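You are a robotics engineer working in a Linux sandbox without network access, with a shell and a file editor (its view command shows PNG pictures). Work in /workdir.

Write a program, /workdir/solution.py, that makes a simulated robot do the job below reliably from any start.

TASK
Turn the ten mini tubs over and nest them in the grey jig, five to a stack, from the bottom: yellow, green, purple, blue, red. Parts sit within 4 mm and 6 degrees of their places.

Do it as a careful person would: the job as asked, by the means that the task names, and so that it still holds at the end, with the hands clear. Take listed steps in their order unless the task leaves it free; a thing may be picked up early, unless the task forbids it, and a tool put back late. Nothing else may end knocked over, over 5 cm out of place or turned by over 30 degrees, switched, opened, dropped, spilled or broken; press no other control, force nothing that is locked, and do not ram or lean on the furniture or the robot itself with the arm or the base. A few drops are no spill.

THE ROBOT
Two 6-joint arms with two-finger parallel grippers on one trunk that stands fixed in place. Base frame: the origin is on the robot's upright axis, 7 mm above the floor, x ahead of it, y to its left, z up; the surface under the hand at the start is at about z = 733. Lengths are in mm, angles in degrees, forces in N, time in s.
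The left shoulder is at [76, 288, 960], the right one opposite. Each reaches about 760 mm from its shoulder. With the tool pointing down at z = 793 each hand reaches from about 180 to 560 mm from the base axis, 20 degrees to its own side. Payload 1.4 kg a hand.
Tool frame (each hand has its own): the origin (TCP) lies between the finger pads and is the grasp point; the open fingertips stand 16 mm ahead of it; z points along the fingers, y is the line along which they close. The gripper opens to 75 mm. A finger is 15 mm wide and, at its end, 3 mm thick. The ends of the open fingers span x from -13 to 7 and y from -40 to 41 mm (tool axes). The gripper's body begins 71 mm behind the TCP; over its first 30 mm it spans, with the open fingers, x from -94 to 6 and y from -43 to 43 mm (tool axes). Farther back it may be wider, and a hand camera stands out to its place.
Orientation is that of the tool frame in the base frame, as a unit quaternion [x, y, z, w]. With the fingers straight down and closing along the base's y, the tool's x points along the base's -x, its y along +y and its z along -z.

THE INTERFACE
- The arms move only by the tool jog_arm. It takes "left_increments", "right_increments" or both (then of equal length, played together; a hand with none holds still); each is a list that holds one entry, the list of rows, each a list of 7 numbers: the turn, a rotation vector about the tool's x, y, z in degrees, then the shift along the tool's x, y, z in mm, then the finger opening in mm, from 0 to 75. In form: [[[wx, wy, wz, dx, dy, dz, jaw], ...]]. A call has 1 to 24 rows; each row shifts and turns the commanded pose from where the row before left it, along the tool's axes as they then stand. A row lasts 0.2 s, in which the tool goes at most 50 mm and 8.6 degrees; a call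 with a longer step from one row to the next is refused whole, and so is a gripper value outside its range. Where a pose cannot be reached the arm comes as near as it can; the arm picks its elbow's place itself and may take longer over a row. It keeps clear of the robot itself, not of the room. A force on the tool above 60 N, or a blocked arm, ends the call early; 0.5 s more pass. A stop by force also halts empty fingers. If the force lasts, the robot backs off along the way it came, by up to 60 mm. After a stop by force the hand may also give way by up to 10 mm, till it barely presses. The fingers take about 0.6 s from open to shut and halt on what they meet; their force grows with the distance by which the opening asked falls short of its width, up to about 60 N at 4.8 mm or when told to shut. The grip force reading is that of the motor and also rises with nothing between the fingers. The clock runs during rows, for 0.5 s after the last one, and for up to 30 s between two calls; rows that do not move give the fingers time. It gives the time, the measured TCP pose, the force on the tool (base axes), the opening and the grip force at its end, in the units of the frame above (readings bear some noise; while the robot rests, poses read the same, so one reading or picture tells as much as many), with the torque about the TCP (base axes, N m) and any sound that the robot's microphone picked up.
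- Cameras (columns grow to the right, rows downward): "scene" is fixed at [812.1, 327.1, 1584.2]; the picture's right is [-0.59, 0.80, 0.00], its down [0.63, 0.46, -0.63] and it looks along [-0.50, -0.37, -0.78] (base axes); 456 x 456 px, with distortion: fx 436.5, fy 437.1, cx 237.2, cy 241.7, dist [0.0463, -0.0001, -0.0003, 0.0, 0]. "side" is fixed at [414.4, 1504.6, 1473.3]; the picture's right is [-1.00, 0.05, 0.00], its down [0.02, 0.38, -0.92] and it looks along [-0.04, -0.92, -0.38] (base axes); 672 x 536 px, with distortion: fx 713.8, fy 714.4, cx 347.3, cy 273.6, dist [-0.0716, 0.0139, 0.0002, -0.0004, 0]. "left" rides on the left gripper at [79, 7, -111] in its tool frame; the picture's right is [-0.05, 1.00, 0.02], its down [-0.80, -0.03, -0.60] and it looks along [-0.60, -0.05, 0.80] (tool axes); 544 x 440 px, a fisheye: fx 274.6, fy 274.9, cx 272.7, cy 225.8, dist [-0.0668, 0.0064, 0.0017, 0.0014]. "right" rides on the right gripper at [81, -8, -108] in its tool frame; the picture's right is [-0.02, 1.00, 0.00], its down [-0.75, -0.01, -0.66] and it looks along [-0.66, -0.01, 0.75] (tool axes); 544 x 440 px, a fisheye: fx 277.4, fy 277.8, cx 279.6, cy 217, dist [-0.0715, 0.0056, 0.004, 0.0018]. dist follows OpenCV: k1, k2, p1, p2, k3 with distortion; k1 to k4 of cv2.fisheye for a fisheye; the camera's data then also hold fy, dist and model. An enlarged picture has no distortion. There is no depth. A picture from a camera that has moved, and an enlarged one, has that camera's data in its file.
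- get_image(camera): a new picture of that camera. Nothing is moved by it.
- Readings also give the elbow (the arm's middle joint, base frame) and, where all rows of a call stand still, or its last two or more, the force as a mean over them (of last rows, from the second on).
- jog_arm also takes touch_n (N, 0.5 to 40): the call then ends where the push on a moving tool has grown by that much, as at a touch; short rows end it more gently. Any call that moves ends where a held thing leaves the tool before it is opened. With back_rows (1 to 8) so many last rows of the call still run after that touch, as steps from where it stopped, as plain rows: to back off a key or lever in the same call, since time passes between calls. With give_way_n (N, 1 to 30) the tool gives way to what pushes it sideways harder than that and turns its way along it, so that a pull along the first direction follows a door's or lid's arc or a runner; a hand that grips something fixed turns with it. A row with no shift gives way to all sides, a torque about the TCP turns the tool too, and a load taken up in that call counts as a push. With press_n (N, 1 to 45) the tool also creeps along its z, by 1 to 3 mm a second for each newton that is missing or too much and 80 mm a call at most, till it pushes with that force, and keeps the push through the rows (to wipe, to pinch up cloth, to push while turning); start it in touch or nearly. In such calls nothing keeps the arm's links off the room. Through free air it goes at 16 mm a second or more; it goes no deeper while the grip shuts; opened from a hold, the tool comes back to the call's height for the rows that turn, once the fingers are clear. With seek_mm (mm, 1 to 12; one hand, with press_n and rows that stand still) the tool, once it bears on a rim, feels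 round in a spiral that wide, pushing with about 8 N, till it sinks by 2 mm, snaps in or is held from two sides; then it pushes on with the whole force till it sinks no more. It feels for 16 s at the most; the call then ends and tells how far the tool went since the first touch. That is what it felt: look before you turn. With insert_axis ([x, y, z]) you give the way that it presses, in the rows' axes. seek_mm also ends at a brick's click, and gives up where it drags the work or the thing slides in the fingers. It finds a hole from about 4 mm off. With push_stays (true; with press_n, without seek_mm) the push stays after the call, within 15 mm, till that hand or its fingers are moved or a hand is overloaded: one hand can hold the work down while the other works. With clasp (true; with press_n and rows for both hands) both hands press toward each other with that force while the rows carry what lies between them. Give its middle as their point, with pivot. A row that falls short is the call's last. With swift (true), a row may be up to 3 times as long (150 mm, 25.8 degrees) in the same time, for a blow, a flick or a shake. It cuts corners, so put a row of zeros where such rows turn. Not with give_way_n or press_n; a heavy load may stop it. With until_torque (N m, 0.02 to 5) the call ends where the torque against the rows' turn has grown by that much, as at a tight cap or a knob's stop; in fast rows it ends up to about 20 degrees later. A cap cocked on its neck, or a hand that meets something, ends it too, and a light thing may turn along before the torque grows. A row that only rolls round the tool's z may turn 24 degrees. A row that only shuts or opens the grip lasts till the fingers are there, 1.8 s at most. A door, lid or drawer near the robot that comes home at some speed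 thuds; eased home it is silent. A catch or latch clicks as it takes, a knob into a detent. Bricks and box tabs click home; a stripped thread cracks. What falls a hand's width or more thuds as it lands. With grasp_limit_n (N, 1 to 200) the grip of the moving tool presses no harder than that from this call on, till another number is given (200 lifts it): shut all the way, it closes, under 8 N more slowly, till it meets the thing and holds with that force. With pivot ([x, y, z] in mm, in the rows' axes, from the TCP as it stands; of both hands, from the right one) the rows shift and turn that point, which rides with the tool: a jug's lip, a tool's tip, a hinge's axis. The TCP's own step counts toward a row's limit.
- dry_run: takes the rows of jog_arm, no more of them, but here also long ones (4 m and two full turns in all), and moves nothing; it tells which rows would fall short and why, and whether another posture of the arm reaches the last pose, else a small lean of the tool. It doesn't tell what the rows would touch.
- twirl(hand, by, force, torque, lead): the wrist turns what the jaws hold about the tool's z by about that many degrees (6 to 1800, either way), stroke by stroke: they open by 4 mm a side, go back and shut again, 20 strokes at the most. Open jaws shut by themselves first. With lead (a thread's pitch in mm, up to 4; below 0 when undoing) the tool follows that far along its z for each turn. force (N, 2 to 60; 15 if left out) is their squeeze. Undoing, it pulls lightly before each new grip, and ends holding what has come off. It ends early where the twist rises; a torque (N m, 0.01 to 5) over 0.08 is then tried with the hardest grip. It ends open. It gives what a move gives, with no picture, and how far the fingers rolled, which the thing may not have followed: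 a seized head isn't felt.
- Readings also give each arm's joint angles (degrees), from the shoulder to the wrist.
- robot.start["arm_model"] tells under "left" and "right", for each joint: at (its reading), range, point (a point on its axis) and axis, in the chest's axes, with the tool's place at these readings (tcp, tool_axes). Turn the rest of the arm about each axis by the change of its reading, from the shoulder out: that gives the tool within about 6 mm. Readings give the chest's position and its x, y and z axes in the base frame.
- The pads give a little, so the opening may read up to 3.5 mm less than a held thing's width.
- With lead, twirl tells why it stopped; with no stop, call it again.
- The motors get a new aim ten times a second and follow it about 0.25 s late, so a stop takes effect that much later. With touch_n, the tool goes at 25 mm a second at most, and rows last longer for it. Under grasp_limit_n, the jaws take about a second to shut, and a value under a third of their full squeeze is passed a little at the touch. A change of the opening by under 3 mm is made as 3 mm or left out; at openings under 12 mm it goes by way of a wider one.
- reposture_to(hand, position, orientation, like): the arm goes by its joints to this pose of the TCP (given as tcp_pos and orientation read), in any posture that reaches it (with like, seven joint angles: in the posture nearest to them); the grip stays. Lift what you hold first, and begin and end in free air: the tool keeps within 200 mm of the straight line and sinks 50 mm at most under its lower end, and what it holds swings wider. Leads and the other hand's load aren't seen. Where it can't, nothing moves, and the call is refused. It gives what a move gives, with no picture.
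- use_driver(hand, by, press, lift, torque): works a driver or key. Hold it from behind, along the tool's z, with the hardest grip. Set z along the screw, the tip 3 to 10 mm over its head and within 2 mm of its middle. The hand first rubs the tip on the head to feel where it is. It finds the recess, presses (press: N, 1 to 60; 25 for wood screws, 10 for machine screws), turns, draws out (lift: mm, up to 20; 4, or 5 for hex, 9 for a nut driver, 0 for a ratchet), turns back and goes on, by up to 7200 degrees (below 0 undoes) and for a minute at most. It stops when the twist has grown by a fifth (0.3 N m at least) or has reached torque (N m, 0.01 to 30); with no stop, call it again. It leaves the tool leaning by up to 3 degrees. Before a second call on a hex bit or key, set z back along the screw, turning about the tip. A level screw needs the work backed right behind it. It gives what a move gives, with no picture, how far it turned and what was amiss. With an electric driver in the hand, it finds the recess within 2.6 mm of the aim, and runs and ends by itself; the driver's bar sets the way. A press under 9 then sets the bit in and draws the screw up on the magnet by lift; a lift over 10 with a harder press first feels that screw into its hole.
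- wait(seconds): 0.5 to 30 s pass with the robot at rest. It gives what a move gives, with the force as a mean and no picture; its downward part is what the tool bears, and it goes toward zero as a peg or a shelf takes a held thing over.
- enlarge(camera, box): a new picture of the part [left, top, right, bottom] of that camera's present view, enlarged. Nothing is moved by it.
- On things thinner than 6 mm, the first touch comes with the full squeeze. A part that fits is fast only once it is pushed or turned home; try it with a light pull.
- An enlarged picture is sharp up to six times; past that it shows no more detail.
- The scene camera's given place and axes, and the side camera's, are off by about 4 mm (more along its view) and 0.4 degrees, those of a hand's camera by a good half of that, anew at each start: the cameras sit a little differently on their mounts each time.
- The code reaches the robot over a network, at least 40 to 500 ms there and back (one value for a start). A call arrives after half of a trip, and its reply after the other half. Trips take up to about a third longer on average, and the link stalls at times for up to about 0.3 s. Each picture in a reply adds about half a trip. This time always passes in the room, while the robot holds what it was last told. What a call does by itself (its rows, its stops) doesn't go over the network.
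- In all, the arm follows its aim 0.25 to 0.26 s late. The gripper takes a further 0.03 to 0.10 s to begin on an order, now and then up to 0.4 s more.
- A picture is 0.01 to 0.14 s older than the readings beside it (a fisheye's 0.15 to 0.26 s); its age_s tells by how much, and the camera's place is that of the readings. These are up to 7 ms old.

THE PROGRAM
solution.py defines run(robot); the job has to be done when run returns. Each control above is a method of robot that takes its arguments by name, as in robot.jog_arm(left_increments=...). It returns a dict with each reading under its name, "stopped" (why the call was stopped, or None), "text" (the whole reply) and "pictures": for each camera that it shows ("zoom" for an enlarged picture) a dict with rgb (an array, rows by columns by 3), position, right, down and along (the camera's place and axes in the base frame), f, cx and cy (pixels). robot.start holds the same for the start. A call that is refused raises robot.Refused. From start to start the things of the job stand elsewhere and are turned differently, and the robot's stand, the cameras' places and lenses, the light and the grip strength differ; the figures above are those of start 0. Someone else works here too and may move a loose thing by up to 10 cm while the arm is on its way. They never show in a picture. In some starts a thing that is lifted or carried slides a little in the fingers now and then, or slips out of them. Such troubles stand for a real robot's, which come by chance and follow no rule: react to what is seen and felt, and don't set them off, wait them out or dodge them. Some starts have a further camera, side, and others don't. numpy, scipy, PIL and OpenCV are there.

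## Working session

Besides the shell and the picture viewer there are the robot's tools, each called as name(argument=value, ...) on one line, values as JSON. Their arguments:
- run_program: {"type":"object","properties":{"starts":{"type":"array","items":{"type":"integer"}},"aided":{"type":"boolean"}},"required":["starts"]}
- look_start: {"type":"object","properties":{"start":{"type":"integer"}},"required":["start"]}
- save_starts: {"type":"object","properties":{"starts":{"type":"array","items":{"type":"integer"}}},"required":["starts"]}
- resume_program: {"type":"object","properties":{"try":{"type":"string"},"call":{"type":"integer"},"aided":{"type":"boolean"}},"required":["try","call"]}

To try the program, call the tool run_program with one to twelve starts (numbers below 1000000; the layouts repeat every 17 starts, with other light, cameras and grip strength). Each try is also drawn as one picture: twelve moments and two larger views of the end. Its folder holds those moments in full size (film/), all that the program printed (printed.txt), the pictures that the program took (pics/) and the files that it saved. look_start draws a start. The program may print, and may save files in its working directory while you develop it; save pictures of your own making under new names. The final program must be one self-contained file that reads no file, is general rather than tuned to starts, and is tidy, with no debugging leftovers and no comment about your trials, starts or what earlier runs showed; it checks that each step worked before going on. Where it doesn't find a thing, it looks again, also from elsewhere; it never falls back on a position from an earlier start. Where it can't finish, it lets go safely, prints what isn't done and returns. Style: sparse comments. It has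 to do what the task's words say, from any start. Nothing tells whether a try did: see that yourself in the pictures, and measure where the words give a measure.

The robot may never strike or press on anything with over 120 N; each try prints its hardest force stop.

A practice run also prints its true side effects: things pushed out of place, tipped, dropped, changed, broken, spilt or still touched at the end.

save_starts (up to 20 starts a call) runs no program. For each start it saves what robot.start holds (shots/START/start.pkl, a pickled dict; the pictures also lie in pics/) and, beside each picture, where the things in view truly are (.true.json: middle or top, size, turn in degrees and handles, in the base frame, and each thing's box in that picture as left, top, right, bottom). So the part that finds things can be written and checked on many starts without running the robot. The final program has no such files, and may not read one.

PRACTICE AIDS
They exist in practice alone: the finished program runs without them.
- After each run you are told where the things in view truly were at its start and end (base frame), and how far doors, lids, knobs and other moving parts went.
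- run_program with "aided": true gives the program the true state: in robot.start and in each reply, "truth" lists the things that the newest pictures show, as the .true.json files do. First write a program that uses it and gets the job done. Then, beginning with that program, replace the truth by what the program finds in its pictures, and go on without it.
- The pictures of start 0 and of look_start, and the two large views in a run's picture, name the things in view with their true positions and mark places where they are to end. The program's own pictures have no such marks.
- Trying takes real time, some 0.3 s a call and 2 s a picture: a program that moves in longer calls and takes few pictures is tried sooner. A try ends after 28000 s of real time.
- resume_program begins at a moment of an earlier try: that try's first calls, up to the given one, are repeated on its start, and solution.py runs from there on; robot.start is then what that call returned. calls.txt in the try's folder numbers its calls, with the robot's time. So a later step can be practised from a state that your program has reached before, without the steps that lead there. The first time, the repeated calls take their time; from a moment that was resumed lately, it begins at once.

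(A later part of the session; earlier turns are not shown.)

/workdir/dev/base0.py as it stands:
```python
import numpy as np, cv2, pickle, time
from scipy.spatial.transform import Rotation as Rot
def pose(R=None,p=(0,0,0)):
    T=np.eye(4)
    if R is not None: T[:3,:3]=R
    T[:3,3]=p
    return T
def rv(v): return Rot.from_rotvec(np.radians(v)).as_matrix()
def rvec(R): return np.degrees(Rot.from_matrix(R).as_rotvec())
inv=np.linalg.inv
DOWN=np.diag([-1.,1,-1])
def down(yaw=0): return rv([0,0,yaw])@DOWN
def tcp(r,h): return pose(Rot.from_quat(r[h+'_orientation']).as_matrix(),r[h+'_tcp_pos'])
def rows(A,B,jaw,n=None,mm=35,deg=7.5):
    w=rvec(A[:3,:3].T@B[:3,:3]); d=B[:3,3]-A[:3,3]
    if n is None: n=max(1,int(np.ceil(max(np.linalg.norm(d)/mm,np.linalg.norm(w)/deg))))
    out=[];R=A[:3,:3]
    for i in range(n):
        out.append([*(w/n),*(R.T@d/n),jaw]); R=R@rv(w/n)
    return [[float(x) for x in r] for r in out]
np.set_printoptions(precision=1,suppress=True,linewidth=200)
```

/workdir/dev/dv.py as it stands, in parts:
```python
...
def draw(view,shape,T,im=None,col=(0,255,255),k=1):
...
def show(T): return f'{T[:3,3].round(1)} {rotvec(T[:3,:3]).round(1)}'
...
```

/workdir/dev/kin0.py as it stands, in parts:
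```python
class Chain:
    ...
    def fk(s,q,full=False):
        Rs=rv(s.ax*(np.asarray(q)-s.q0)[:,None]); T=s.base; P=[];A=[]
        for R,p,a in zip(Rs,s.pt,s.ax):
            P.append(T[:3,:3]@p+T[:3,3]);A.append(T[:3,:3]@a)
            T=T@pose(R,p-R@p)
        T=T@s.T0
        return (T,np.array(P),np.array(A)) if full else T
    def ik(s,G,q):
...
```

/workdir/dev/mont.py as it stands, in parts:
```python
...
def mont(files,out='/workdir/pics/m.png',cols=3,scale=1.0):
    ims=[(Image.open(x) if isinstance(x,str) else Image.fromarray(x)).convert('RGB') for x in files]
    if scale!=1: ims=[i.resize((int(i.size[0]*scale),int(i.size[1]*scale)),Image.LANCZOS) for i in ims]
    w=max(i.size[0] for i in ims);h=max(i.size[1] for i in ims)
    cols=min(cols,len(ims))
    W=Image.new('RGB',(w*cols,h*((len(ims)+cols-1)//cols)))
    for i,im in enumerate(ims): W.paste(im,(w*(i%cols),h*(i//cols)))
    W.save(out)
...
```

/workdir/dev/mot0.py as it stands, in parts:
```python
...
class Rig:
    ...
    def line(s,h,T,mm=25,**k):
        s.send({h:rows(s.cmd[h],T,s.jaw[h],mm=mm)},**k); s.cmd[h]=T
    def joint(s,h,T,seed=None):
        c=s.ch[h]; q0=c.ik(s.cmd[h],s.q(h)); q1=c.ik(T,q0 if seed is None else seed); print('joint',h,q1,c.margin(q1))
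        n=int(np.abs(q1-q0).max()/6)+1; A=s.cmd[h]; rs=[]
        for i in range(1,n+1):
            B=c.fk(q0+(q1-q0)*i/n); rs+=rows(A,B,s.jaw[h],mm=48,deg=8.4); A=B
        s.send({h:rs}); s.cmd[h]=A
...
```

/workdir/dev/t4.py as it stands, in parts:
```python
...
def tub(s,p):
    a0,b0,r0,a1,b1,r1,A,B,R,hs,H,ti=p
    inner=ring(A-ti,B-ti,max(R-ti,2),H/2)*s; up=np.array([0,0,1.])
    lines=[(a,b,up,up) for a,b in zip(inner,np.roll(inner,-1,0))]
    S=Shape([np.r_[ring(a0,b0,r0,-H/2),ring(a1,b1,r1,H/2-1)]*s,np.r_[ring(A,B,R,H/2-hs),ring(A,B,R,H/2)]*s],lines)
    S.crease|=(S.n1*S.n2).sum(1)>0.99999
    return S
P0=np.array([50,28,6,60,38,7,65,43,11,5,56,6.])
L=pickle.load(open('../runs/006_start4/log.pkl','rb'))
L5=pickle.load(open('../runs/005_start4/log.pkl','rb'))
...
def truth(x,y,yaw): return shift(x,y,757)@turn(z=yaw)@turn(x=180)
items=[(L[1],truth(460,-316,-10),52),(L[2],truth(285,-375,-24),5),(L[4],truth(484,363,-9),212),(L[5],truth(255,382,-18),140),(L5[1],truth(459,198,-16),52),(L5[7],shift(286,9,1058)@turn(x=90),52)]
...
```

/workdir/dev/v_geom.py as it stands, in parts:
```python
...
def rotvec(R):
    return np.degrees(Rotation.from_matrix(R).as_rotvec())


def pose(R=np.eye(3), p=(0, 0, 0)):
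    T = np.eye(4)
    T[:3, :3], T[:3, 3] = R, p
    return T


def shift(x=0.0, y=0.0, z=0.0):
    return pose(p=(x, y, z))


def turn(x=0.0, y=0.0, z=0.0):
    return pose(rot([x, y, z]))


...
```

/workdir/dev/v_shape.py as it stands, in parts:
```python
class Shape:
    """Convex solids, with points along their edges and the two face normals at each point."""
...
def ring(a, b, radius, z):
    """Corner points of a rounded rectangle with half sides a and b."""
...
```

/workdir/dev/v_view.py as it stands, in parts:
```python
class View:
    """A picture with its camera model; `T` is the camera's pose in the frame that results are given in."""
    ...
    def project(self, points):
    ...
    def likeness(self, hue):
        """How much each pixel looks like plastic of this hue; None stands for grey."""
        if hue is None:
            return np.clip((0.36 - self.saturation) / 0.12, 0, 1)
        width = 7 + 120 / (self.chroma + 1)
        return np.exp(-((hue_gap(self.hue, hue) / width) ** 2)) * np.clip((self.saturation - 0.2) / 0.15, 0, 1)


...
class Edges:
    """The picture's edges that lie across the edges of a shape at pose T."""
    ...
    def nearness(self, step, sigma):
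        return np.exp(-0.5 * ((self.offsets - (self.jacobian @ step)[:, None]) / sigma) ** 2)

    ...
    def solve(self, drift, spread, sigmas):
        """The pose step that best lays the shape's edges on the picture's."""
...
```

View /workdir/pics/m.png

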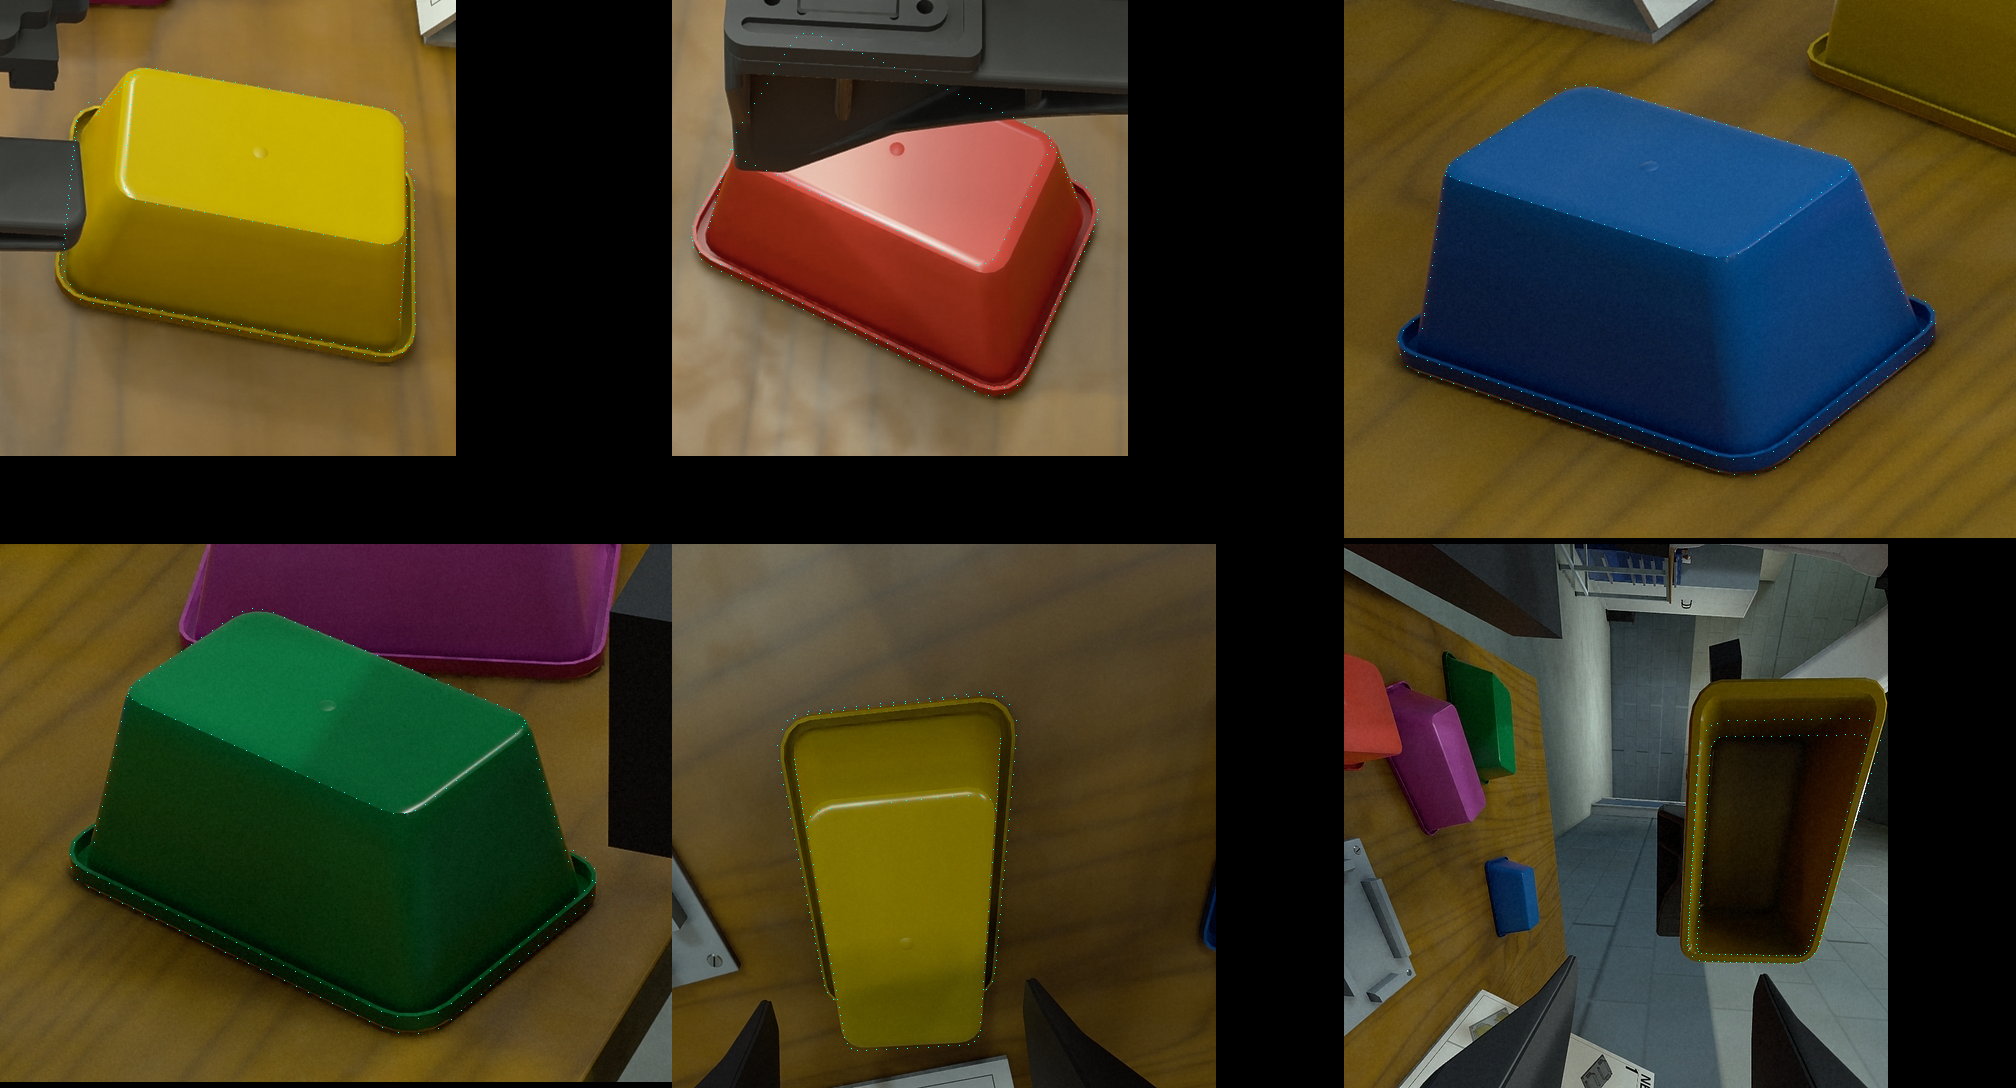

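```bash
cd /workdir/dev; cat > t5.py <<'EOF'
from t4 import *
import t4
def calib(make,P,views,Ts,hues,free,iters=8,sig0=3):
    # joint Gauss-Newton over shape parameters and poses
    for it in range(iters):
        S=make(P,None)
        D=[]
        for k in free:
            Q=P.copy();Q[k]+=0.02; S2=make(Q,None)
            from scipy.spatial import cKDTree
            d,i=cKDTree(S2.points).query(S.points); dd=(S2.points[i]-S.points)/0.02; dd[d>0.1]=0; D.append(dd)
        n=len(free);N=n+6*len(views);H=np.eye(N)*0.05;g=np.zeros(N)
        for j,(v,T,hue) in enumerate(zip(views,Ts,hues)):
            e=Edges(v,S,T,v.likeness(hue),np.array([3,3,3,0,0,0]))
            sig=e.fine*max(0.7,sig0*0.7**it)
            pull=e.quality*e.nearness(np.zeros(6),sig);tot=pull.sum(1);aim=(pull*e.offsets).sum(1)/(tot+1e-9);w=e.weight*tot/(tot+.25)/sig**2
            J=np.zeros((e.count,N));J[:,n+6*j:n+6*j+6]=e.jacobian
            for a in range(n): J[:,a]=(e.jacobian[:,:3]*D[a][e.seen]).sum(1)
            H+=J.T*w@J;g+=J.T*w@aim
        x=np.linalg.solve(H,g);P[free]+=x[:n]
        for j in range(len(views)):
            st=x[n+6*j:n+6*j+6];Ts[j]=Ts[j]@pose(rot(st[3:]),st[:3])
    return P,Ts
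if __name__=='__main__':
    items[5]=(L5[7],shift(265,9,1058)@turn(x=90),52)
    items+=[(L5[6],items[5][1],52),(L5[0],truth(459,198,-16),52),(L5[2],truth(459,198,-16),52),(L[3],truth(389,-176,-1),308),(L[6],truth(459,198,-16),52),(L[6],truth(389,-176,-1),308)]
    P=P0.copy();views=[View(l[2]) for l,_,_ in items];hues=[h for _,_,h in items];Ts=[T for _,T,_ in items]
    for rep in range(3):
        Fs=[fit(v,tub(s,P),T,[10,10,10,4,4,4],h,8) for v,T,h in zip(views,Ts,hues)];Ts=[F.T for F in Fs];print(np.array([F.score for F in Fs]))
        P,Ts=calib(lambda p,_:tub(s,p),P,views,Ts,hues,[0,1,2,3,4,5,7,8,9,10,11],12,2);print(P)
    for (l,T0,_),T in zip(items,Ts): print(l[0],T[:3,3]-T0[:3,3],rotvec((T@inv(T0))[:3,:3]))
    # rectified jig
    v=View(L[0][2]);X,Y=np.meshgrid(np.arange(300,500,0.25),np.arange(-130,130,0.25),indexing='ij')
    uv=v.project(np.dstack([X,Y,X*0+734])).astype(np.float32)
    mont([cv2.remap(v.rgb,uv,None,cv2.INTER_CUBIC),draw(views[5],tub(s,P),Ts[5])],cols=2)
EOF
python3 t5.py
```

```text
[0.51 0.48 0.5  0.43 0.52 0.44 0.39 0.43 0.55 0.4  0.42 0.55]
[49.72 28.55  7.28 60.4  38.08  8.49 65.   42.83 12.55  3.81 53.6   5.58]
[0.57 0.49 0.57 0.43 0.68 0.47 0.43 0.49 0.61 0.37 0.45 0.61]
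[49.54 28.47  7.33 60.14 37.73  8.21 65.   42.56 12.63  2.81 52.34  4.71]
[0.59 0.49 0.52 0.5  0.68 0.55 0.47 0.5  0.61 0.39 0.43 0.62]
[50.09 28.52  7.18 59.96 37.13  8.   65.   42.41 12.6   1.45 50.16  4.7 ]
scene [ 8.36 -2.42 11.01] [0.44 0.66 0.63]
scene [ 8.6  -1.29 11.14] [-0.17 -0.15  0.21]
side [ 1.89  3.08 -1.59] [-0.05  0.24 -0.31]
side [ 1.49  1.6  -1.77] [-0.1   0.27 -0.58]
left [-3.45  6.    4.24] [ 2.16  5.08 -1.45]
right [ 8.65 -7.76 -0.53] [-2.11 -3.99 -4.75]
right [ 8.97 -7.85 -1.57] [-1.92 -3.54 -4.72]
left [-3.39  5.78  4.23] [ 2.4   6.95 -1.69]
left [-1.53  4.28  3.35] [ 2.18  5.73 -1.6 ]
side [ 1.7   3.39 -1.47] [-0.19  0.35 -0.35]
left [9.57 3.15 5.06] [ 1.75  1.31 -1.52]
left [ 0.68 14.59 -1.49] [ 2.6   0.99 -1.52]
```

View /workdir/pics/m.png

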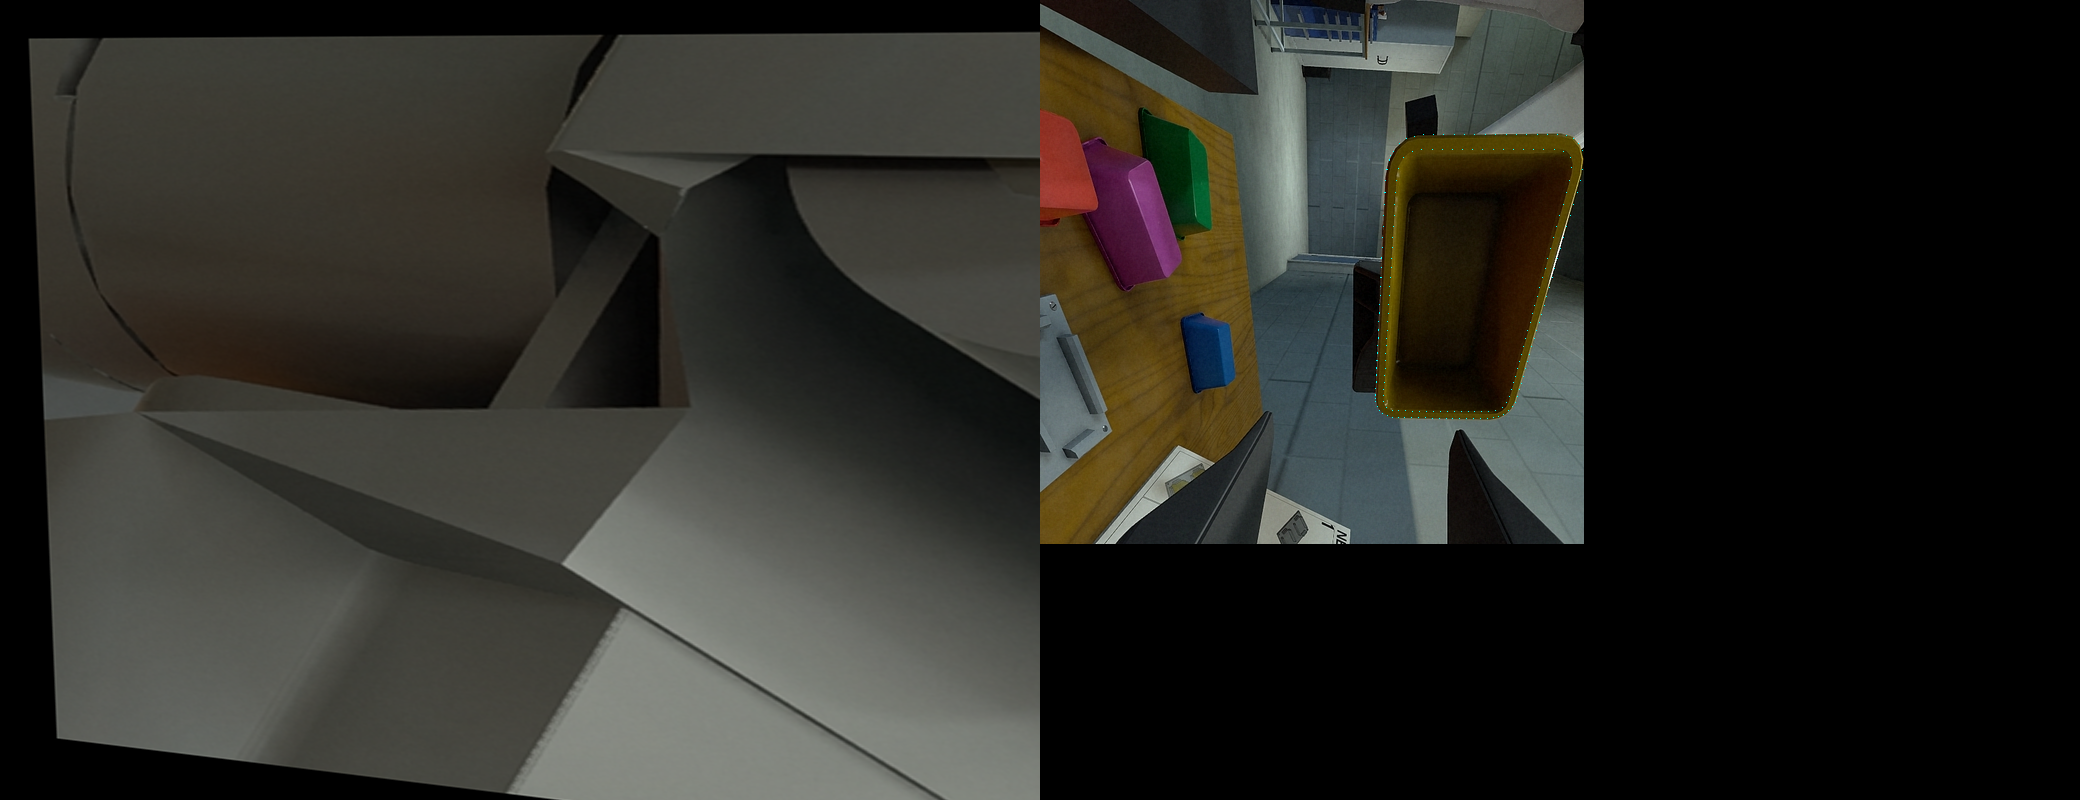

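```bash
cd /workdir/dev; cat > t6.py <<'EOF'
from t5 import *
def tub(s,p):
    a0,b0,r0,a1,b1,r1,A,B,R,hs,H,ti,to=p
    inner=ring(A-ti,B-ti,max(R-ti,2),H/2)*s; up=np.array([0,0,1.])
    lines=[(a,b,up,up) for a,b in zip(inner,np.roll(inner,-1,0))]
    S=Shape([np.r_[ring(a0,b0,r0,-H/2),ring(a1,b1,r1,H/2-1)]*s,np.r_[ring(A,B,R,H/2-hs),ring(A-to,B-to,R-to,H/2)]*s],lines)
    S.crease|=(S.n1*S.n2).sum(1)>0.99999
    return S
items[5]=(L5[7],shift(275,2,1058)@turn(x=90),52)
items+=[(L5[6],items[5][1],52),(L5[0],truth(459,198,-16),52),(L5[2],truth(459,198,-16),52),(L[3],truth(389,-176,-1),308),(L[6],truth(459,198,-16),52),(L[6],truth(389,-176,-1),308)]
P=np.array([49.7,28.5,7.3,60.4,38.2,8.5,65,43,12.6,5.5,56,5.5,0.7]);views=[View(l[2]) for l,_,_ in items];hues=[h for _,_,h in items];Ts=[T for _,T,_ in items]
for rep in range(2):
    Fs=[fit(v,tub(s,P),T,[10,10,10,4,4,4],h,8) for v,T,h in zip(views,Ts,hues)];Ts=[F.T for F in Fs];print(np.array([F.score for F in Fs]))
    P,Ts=calib(lambda p,_:tub(s,p),P,views,Ts,hues,[0,1,2,3,4,5,8,9,11,12],12,2);print(P)
for (l,T0,_),T in zip(items,Ts): print(l[0],T[:3,3]-T0[:3,3],rotvec((T@inv(T0))[:3,:3]))
from PIL import Image
p=json.load(open('../runs/003_start0/pics/003_zoom.json'));p['rgb']=np.array(Image.open('../runs/003_start0/pics/003_zoom.png').convert('RGB'))
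v=View(p);X,Y=np.meshgrid(np.arange(300,500,1/3),np.arange(-160,100,1/3),indexing='ij')
uv=v.project(np.dstack([X,Y,X*0+737])).astype(np.float32)
mont([cv2.remap(v.rgb,uv,None,cv2.INTER_CUBIC),np.clip(draw(views[2],tub(s,P),Ts[2],k=3)[830:1430,1050:1830]*1.8,0,255).astype(np.uint8)],cols=2)
EOF
python3 t6.py
```

```text
[0.56 0.51 0.52 0.46 0.68 0.48 0.42 0.51 0.61 0.41 0.44 0.56]
[50.03 28.7   7.4  60.73 38.45  7.4  65.   43.   12.94  5.61 56.    5.93  1.21]
[0.6  0.5  0.56 0.46 0.69 0.45 0.44 0.52 0.64 0.44 0.46 0.61]
[50.08 28.72  7.34 60.75 38.44  7.39 65.   43.   12.85  5.56 56.    5.86  1.17]
scene [14.48  8.79 -8.7 ] [1.57 0.03 0.41]
scene [ 8.65 -0.8   8.07] [0.05 0.01 0.07]
side [ 6.64 -3.77 -8.94] [-0.07 -0.49  0.56]
side [ 4.1  -4.57 -8.65] [-0.4  -0.33  0.25]
left [-3.48  6.05  0.71] [ 2.13  4.99 -1.45]
right [-1.94 -0.77 -1.79] [-5.58 -4.25 -4.27]
right [-1.5  -1.35 -2.73] [-2.54 -3.57 -4.7 ]
left [-3.92  6.08  0.94] [ 2.04  4.94 -1.54]
left [-1.86  4.48  0.17] [ 1.83  4.5  -1.44]
side [  8.85 -14.73 -11.47] [-0.58 -0.06  0.58]
left [10.76  5.12  0.9 ] [ 2.07  1.09 -1.81]
left [  1.38   7.01 -10.26] [ 0.93  1.05 -1.27]
```

View /workdir/pics/m.png

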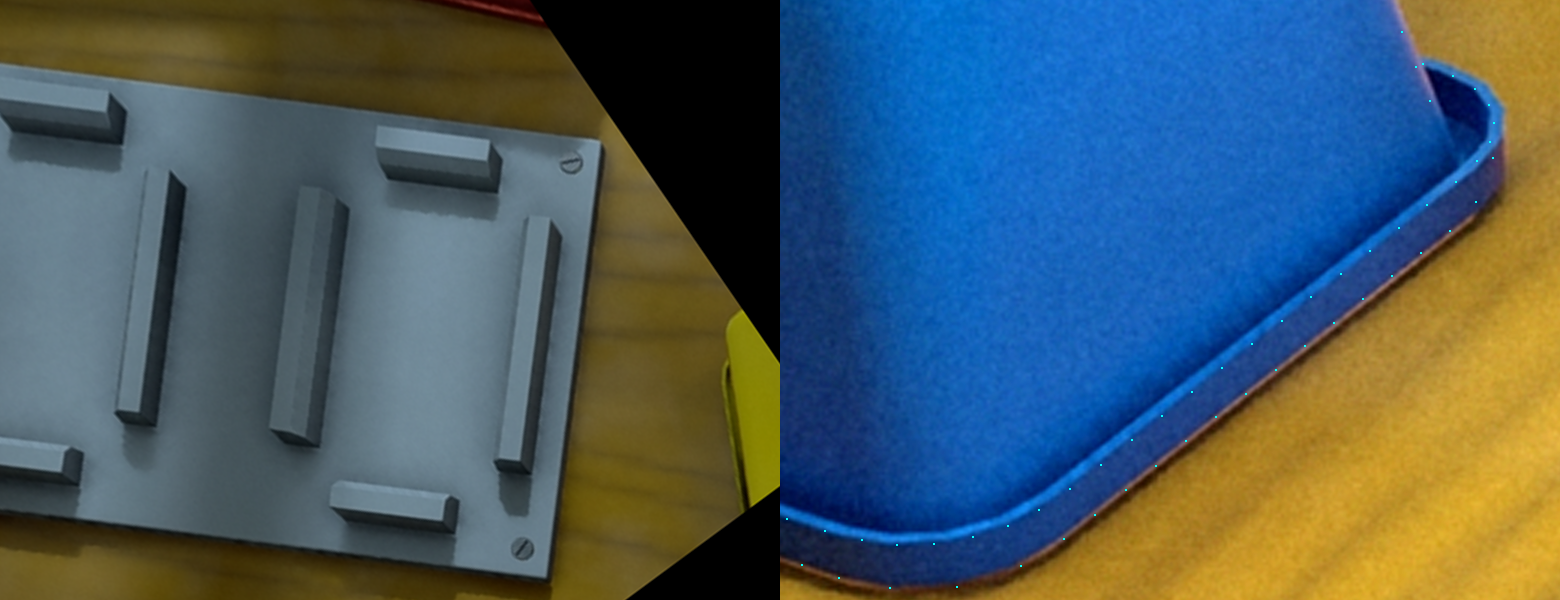

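```bash
cd /workdir/dev; cat > t7.py <<'EOF'
from t5 import *
from PIL import Image
def jig(s,p):
    a,b,t,c,px,py,w,h,hc,d1,d2,l1,l2=p
    sec=[(0,0),(d1,hc),(d2,h),(w,h),(w,0)]
    sol=[box((-a,a),(-b,b),(-t,0))]
    for k in (-1,1):
        for m in (-1,1):
            sol.append(np.array([[e*l1,k*c+m*(py+u),z] for u,z in sec for e in (-1,1)]))
            sol.append(np.array([[m*(px+u),k*c+e*l2,z] for u,z in sec for e in (-1,1)]))
    S=Shape([x*s for x in sol]); S.crease[:]=True
    return S
if __name__=='__main__':
    P=np.array([73.5,116,4,63,53,31,9,12,7,1.3,4.5,40,19])
    p=json.load(open('../runs/003_start0/pics/003_zoom.json'));p['rgb']=np.array(Image.open('../runs/003_start0/pics/003_zoom.png').convert('RGB'))
    v0=View(p);F=fit(v0,jig(1,P),shift(405,-83,737)@turn(z=-7),[5,5,5,1,1,3],None,8);print(show(F.T),F[1:])
    P,Ts=calib(lambda p,_:jig(1,p),P,[v0],[F.T],[None],[1,2,3,4,5,6,7,11,12],15,6);print(P,show(Ts[0]))
    ims=[draw(v0,jig(1,P),Ts[0])]
    views=[View(L[i][2]) for i in (3,7,12,17,6,11,16)]
    for sc in (0.86,0.9,0.94,0.98):
        F=fit(views[0],jig(sc,P),shift(400,-10,734)@turn(z=-3),[15,15,1,.3,.3,3],None,8);print(sc,show(F.T),F[1:])
    sc=0.92
    Fs=[fit(v,jig(sc,P),shift(400,-10,734)@turn(z=-3),[15,15,8,3,3,3],None,8) for v in views]
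    for F in Fs: print(show(F.T),F.score)
    P4,Ts=calib(lambda p,_:jig(1,p),P*sc,views,[F.T for F in Fs],[None]*7,[1,2,3,4,5,6,7,8,9,10,11,12],15,2);print(P4,show(Ts[0]))
    ims+=[draw(views[i],jig(1,P4),Ts[i]) for i in (0,1)]
    mont(ims,cols=3)
EOF
python3 t7.py
```

```text
[405.1 -82.5 736.5] [ 1.9  1.3 -7.9] (np.float64(0.39428573959868685), np.float64(0.492106946730266), np.float64(0.9999999999997148))
[ 73.5  111.95   2.09  61.99  51.    29.62  11.26  11.67   7.     1.3    4.5   39.7   18.29] [411.4 -75.4 749.3] [-0.4 -0.1 -7.1]
0.86 [389.   27.6 732.5] [ 0.7 -0.1 -3.1] (np.float64(0.1634109022427361), np.float64(0.2709535410486567), np.float64(0.9999999999996311))
0.9 [388.1  18.4 737.1] [-2.4  0.1 -5.5] (np.float64(0.19185479506461728), np.float64(0.38336616125631057), np.float64(0.9999999999996477))
0.94 [389.7  24.6 740. ] [-1.  -0.5 -3.6] (np.float64(0.2669436845960527), np.float64(0.4627331364764401), np.float64(0.9999999999996623))
0.98 [395.   12.  733.4] [-0.   0.1 -3.8] (np.float64(0.45509970952021234), np.float64(0.6244819743685028), np.float64(0.9940178547407476))
[368.1  79.5 767.5] [-0.1  0.1 -3.8] 0.3704576421903686
[395.3  15.5 747.8] [ 1.6  1.6 -5.3] 0.5035673608971287
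[398.   24.9 742.6] [ 1.6  2.2 -5.1] 0.564186793410968
[390.4  18.3 749.6] [ 3.5 -0.9 -4.1] 0.5722983286436077
[395.4  15.3 745.6] [ 1.7  1.8 -5.3] 0.48857040631013166
[397.2  25.7 737.8] [ 2.   2.5 -5.2] 0.571601312849512
[389.2  17.7 745. ] [ 3.3 -0.4 -4.1] 0.5662496865896065
[ 67.62 103.05   4.09  57.23  46.86  27.08  10.68  10.78   7.1    1.2    4.3   36.69  16.98] [368.9  77.6 766.5] [-0.1  0.1 -3.7]
```

View /workdir/pics/m.png

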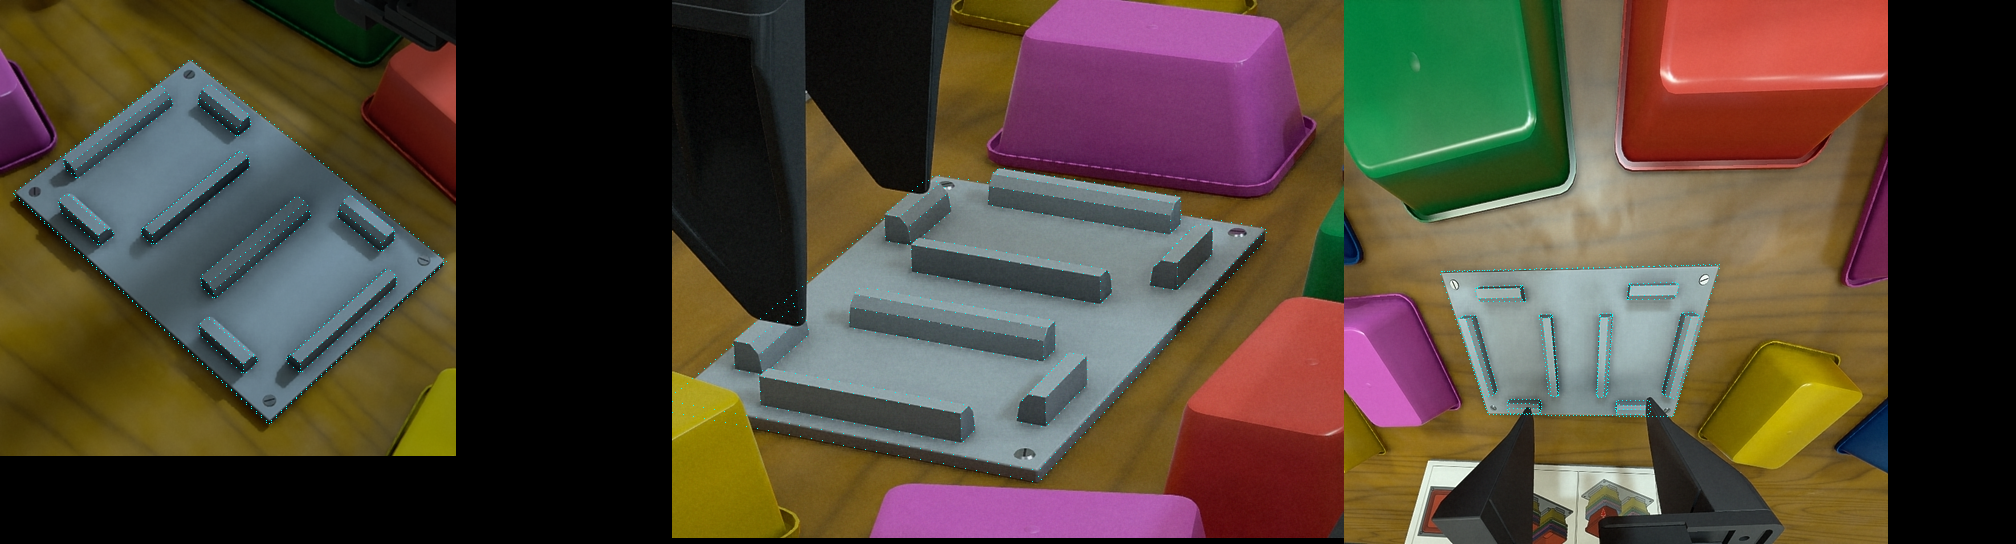

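```bash
cd /workdir/dev; cat > t8.py <<'EOF'
from t5 import *
def fingers(w,p):
    x1,x0,t0,zm,xm0,xm1,tm,xo=p
    sol=[]
    for k in (-1,1):
        pts=[(x1,0,16),(x0,0,16),(x1,t0,16),(x0,t0,16),(xm1,0,zm),(xm0,0,zm),(xo,tm,zm),(xm0,t0,zm)]
        sol.append([(x,k*(w/2+y),z) for x,y,z in pts])
    return Shape(sol,spacing=2)
def handview(r,p,h):
    v=View(p); v.T=inv(tcp(r,h))@v.T; return v
PF=np.array([7,-7,3,-50,-55,7,25,5.])
if __name__=='__main__':
    ims=[]
    for i in (6,8,9,16,18,19):
        h,r,p,_=L[i]; v=handview(r,p,h); v.rgb=(255*(v.rgb/255)**0.6).astype(np.uint8); print(show(v.T))
        ims.append(draw(v,fingers(r[h+'_opening'],PF),np.eye(4),k=2)[320:760,180:940])
    mont(ims,cols=2)
EOF
python3 t8.py
```

```text
[  81.5    4.1 -106.1] [-26.9 -32.5  92. ]
[  82.6    4.4 -106.4] [-26.9 -32.1  92.1]
[  82.8    4.1 -106.4] [-26.9 -32.   92.1]
[  78.8   -6.  -105.1] [-28.9 -30.9  81.1]
[  79.3   -6.9 -105.7] [-28.6 -30.8  81.1]
[  79.3   -6.9 -105.6] [-28.6 -30.8  81.1]
```

View /workdir/pics/m.png

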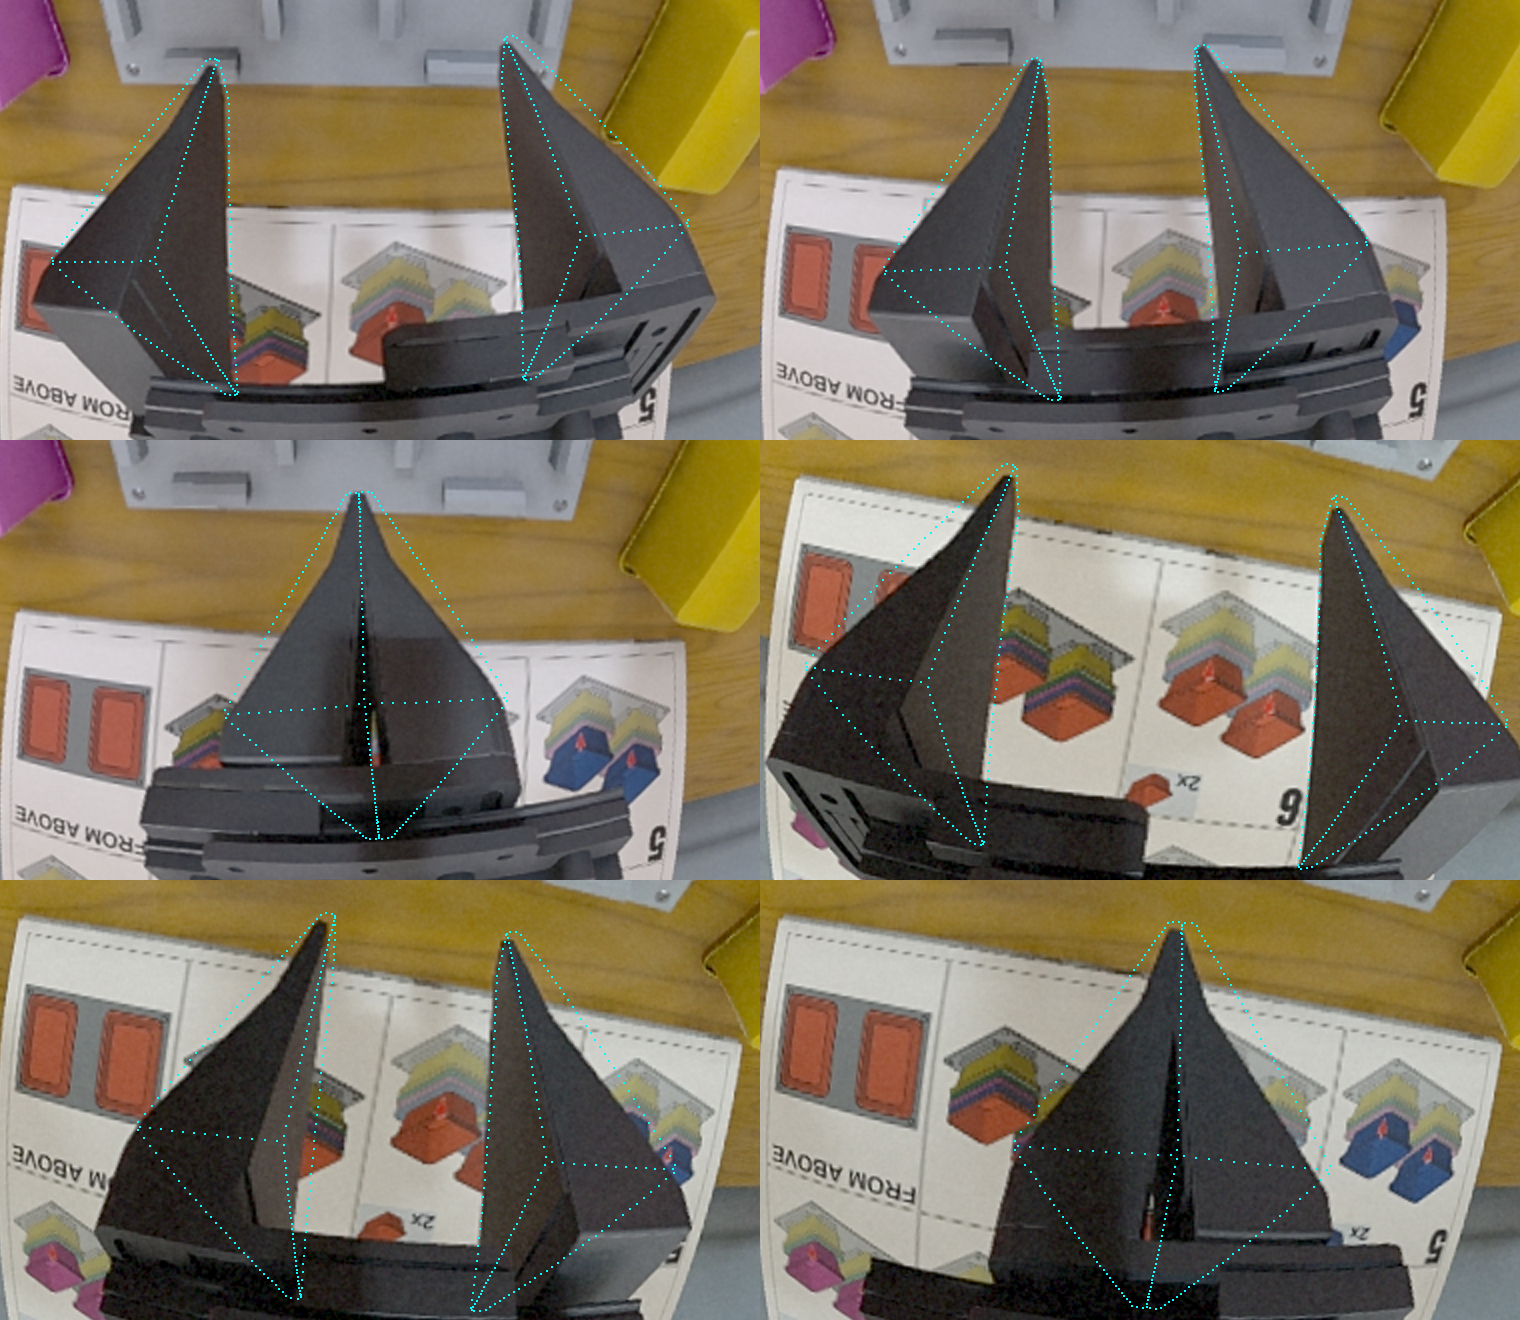

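```bash
cd /workdir/dev; cat base0.py kin0.py mot0.py > ../solution.py; cat >> ../solution.py <<'EOF'
def run(robot):
    g=Rig(robot)
    g.joint('right',pose(DOWN,(250,-450,1000)))
    h='left';c=g.ch[h]
    for T in (pose(rv([0,-20,0])@DOWN,(450,100,880)),pose(DOWN,(270,300,900)),pose(rv([0,0,20])@rv([-90,0,0])@DOWN,(350,30,1000))):
        g.joint(h,T); q0=c.ik(T,g.q(h))
        for a in (3,-3,-4,0):
            q=q0+a*np.array([1,-1,1,1,1,1]); g.line(h,c.fk(q)); o=[g.q(h)-q]
            for i in range(2): g.r=robot.wait(seconds=0.5+i); o.append(g.q(h)-q)
            print(a,*o)
EOF
```

```text
(no output)
```

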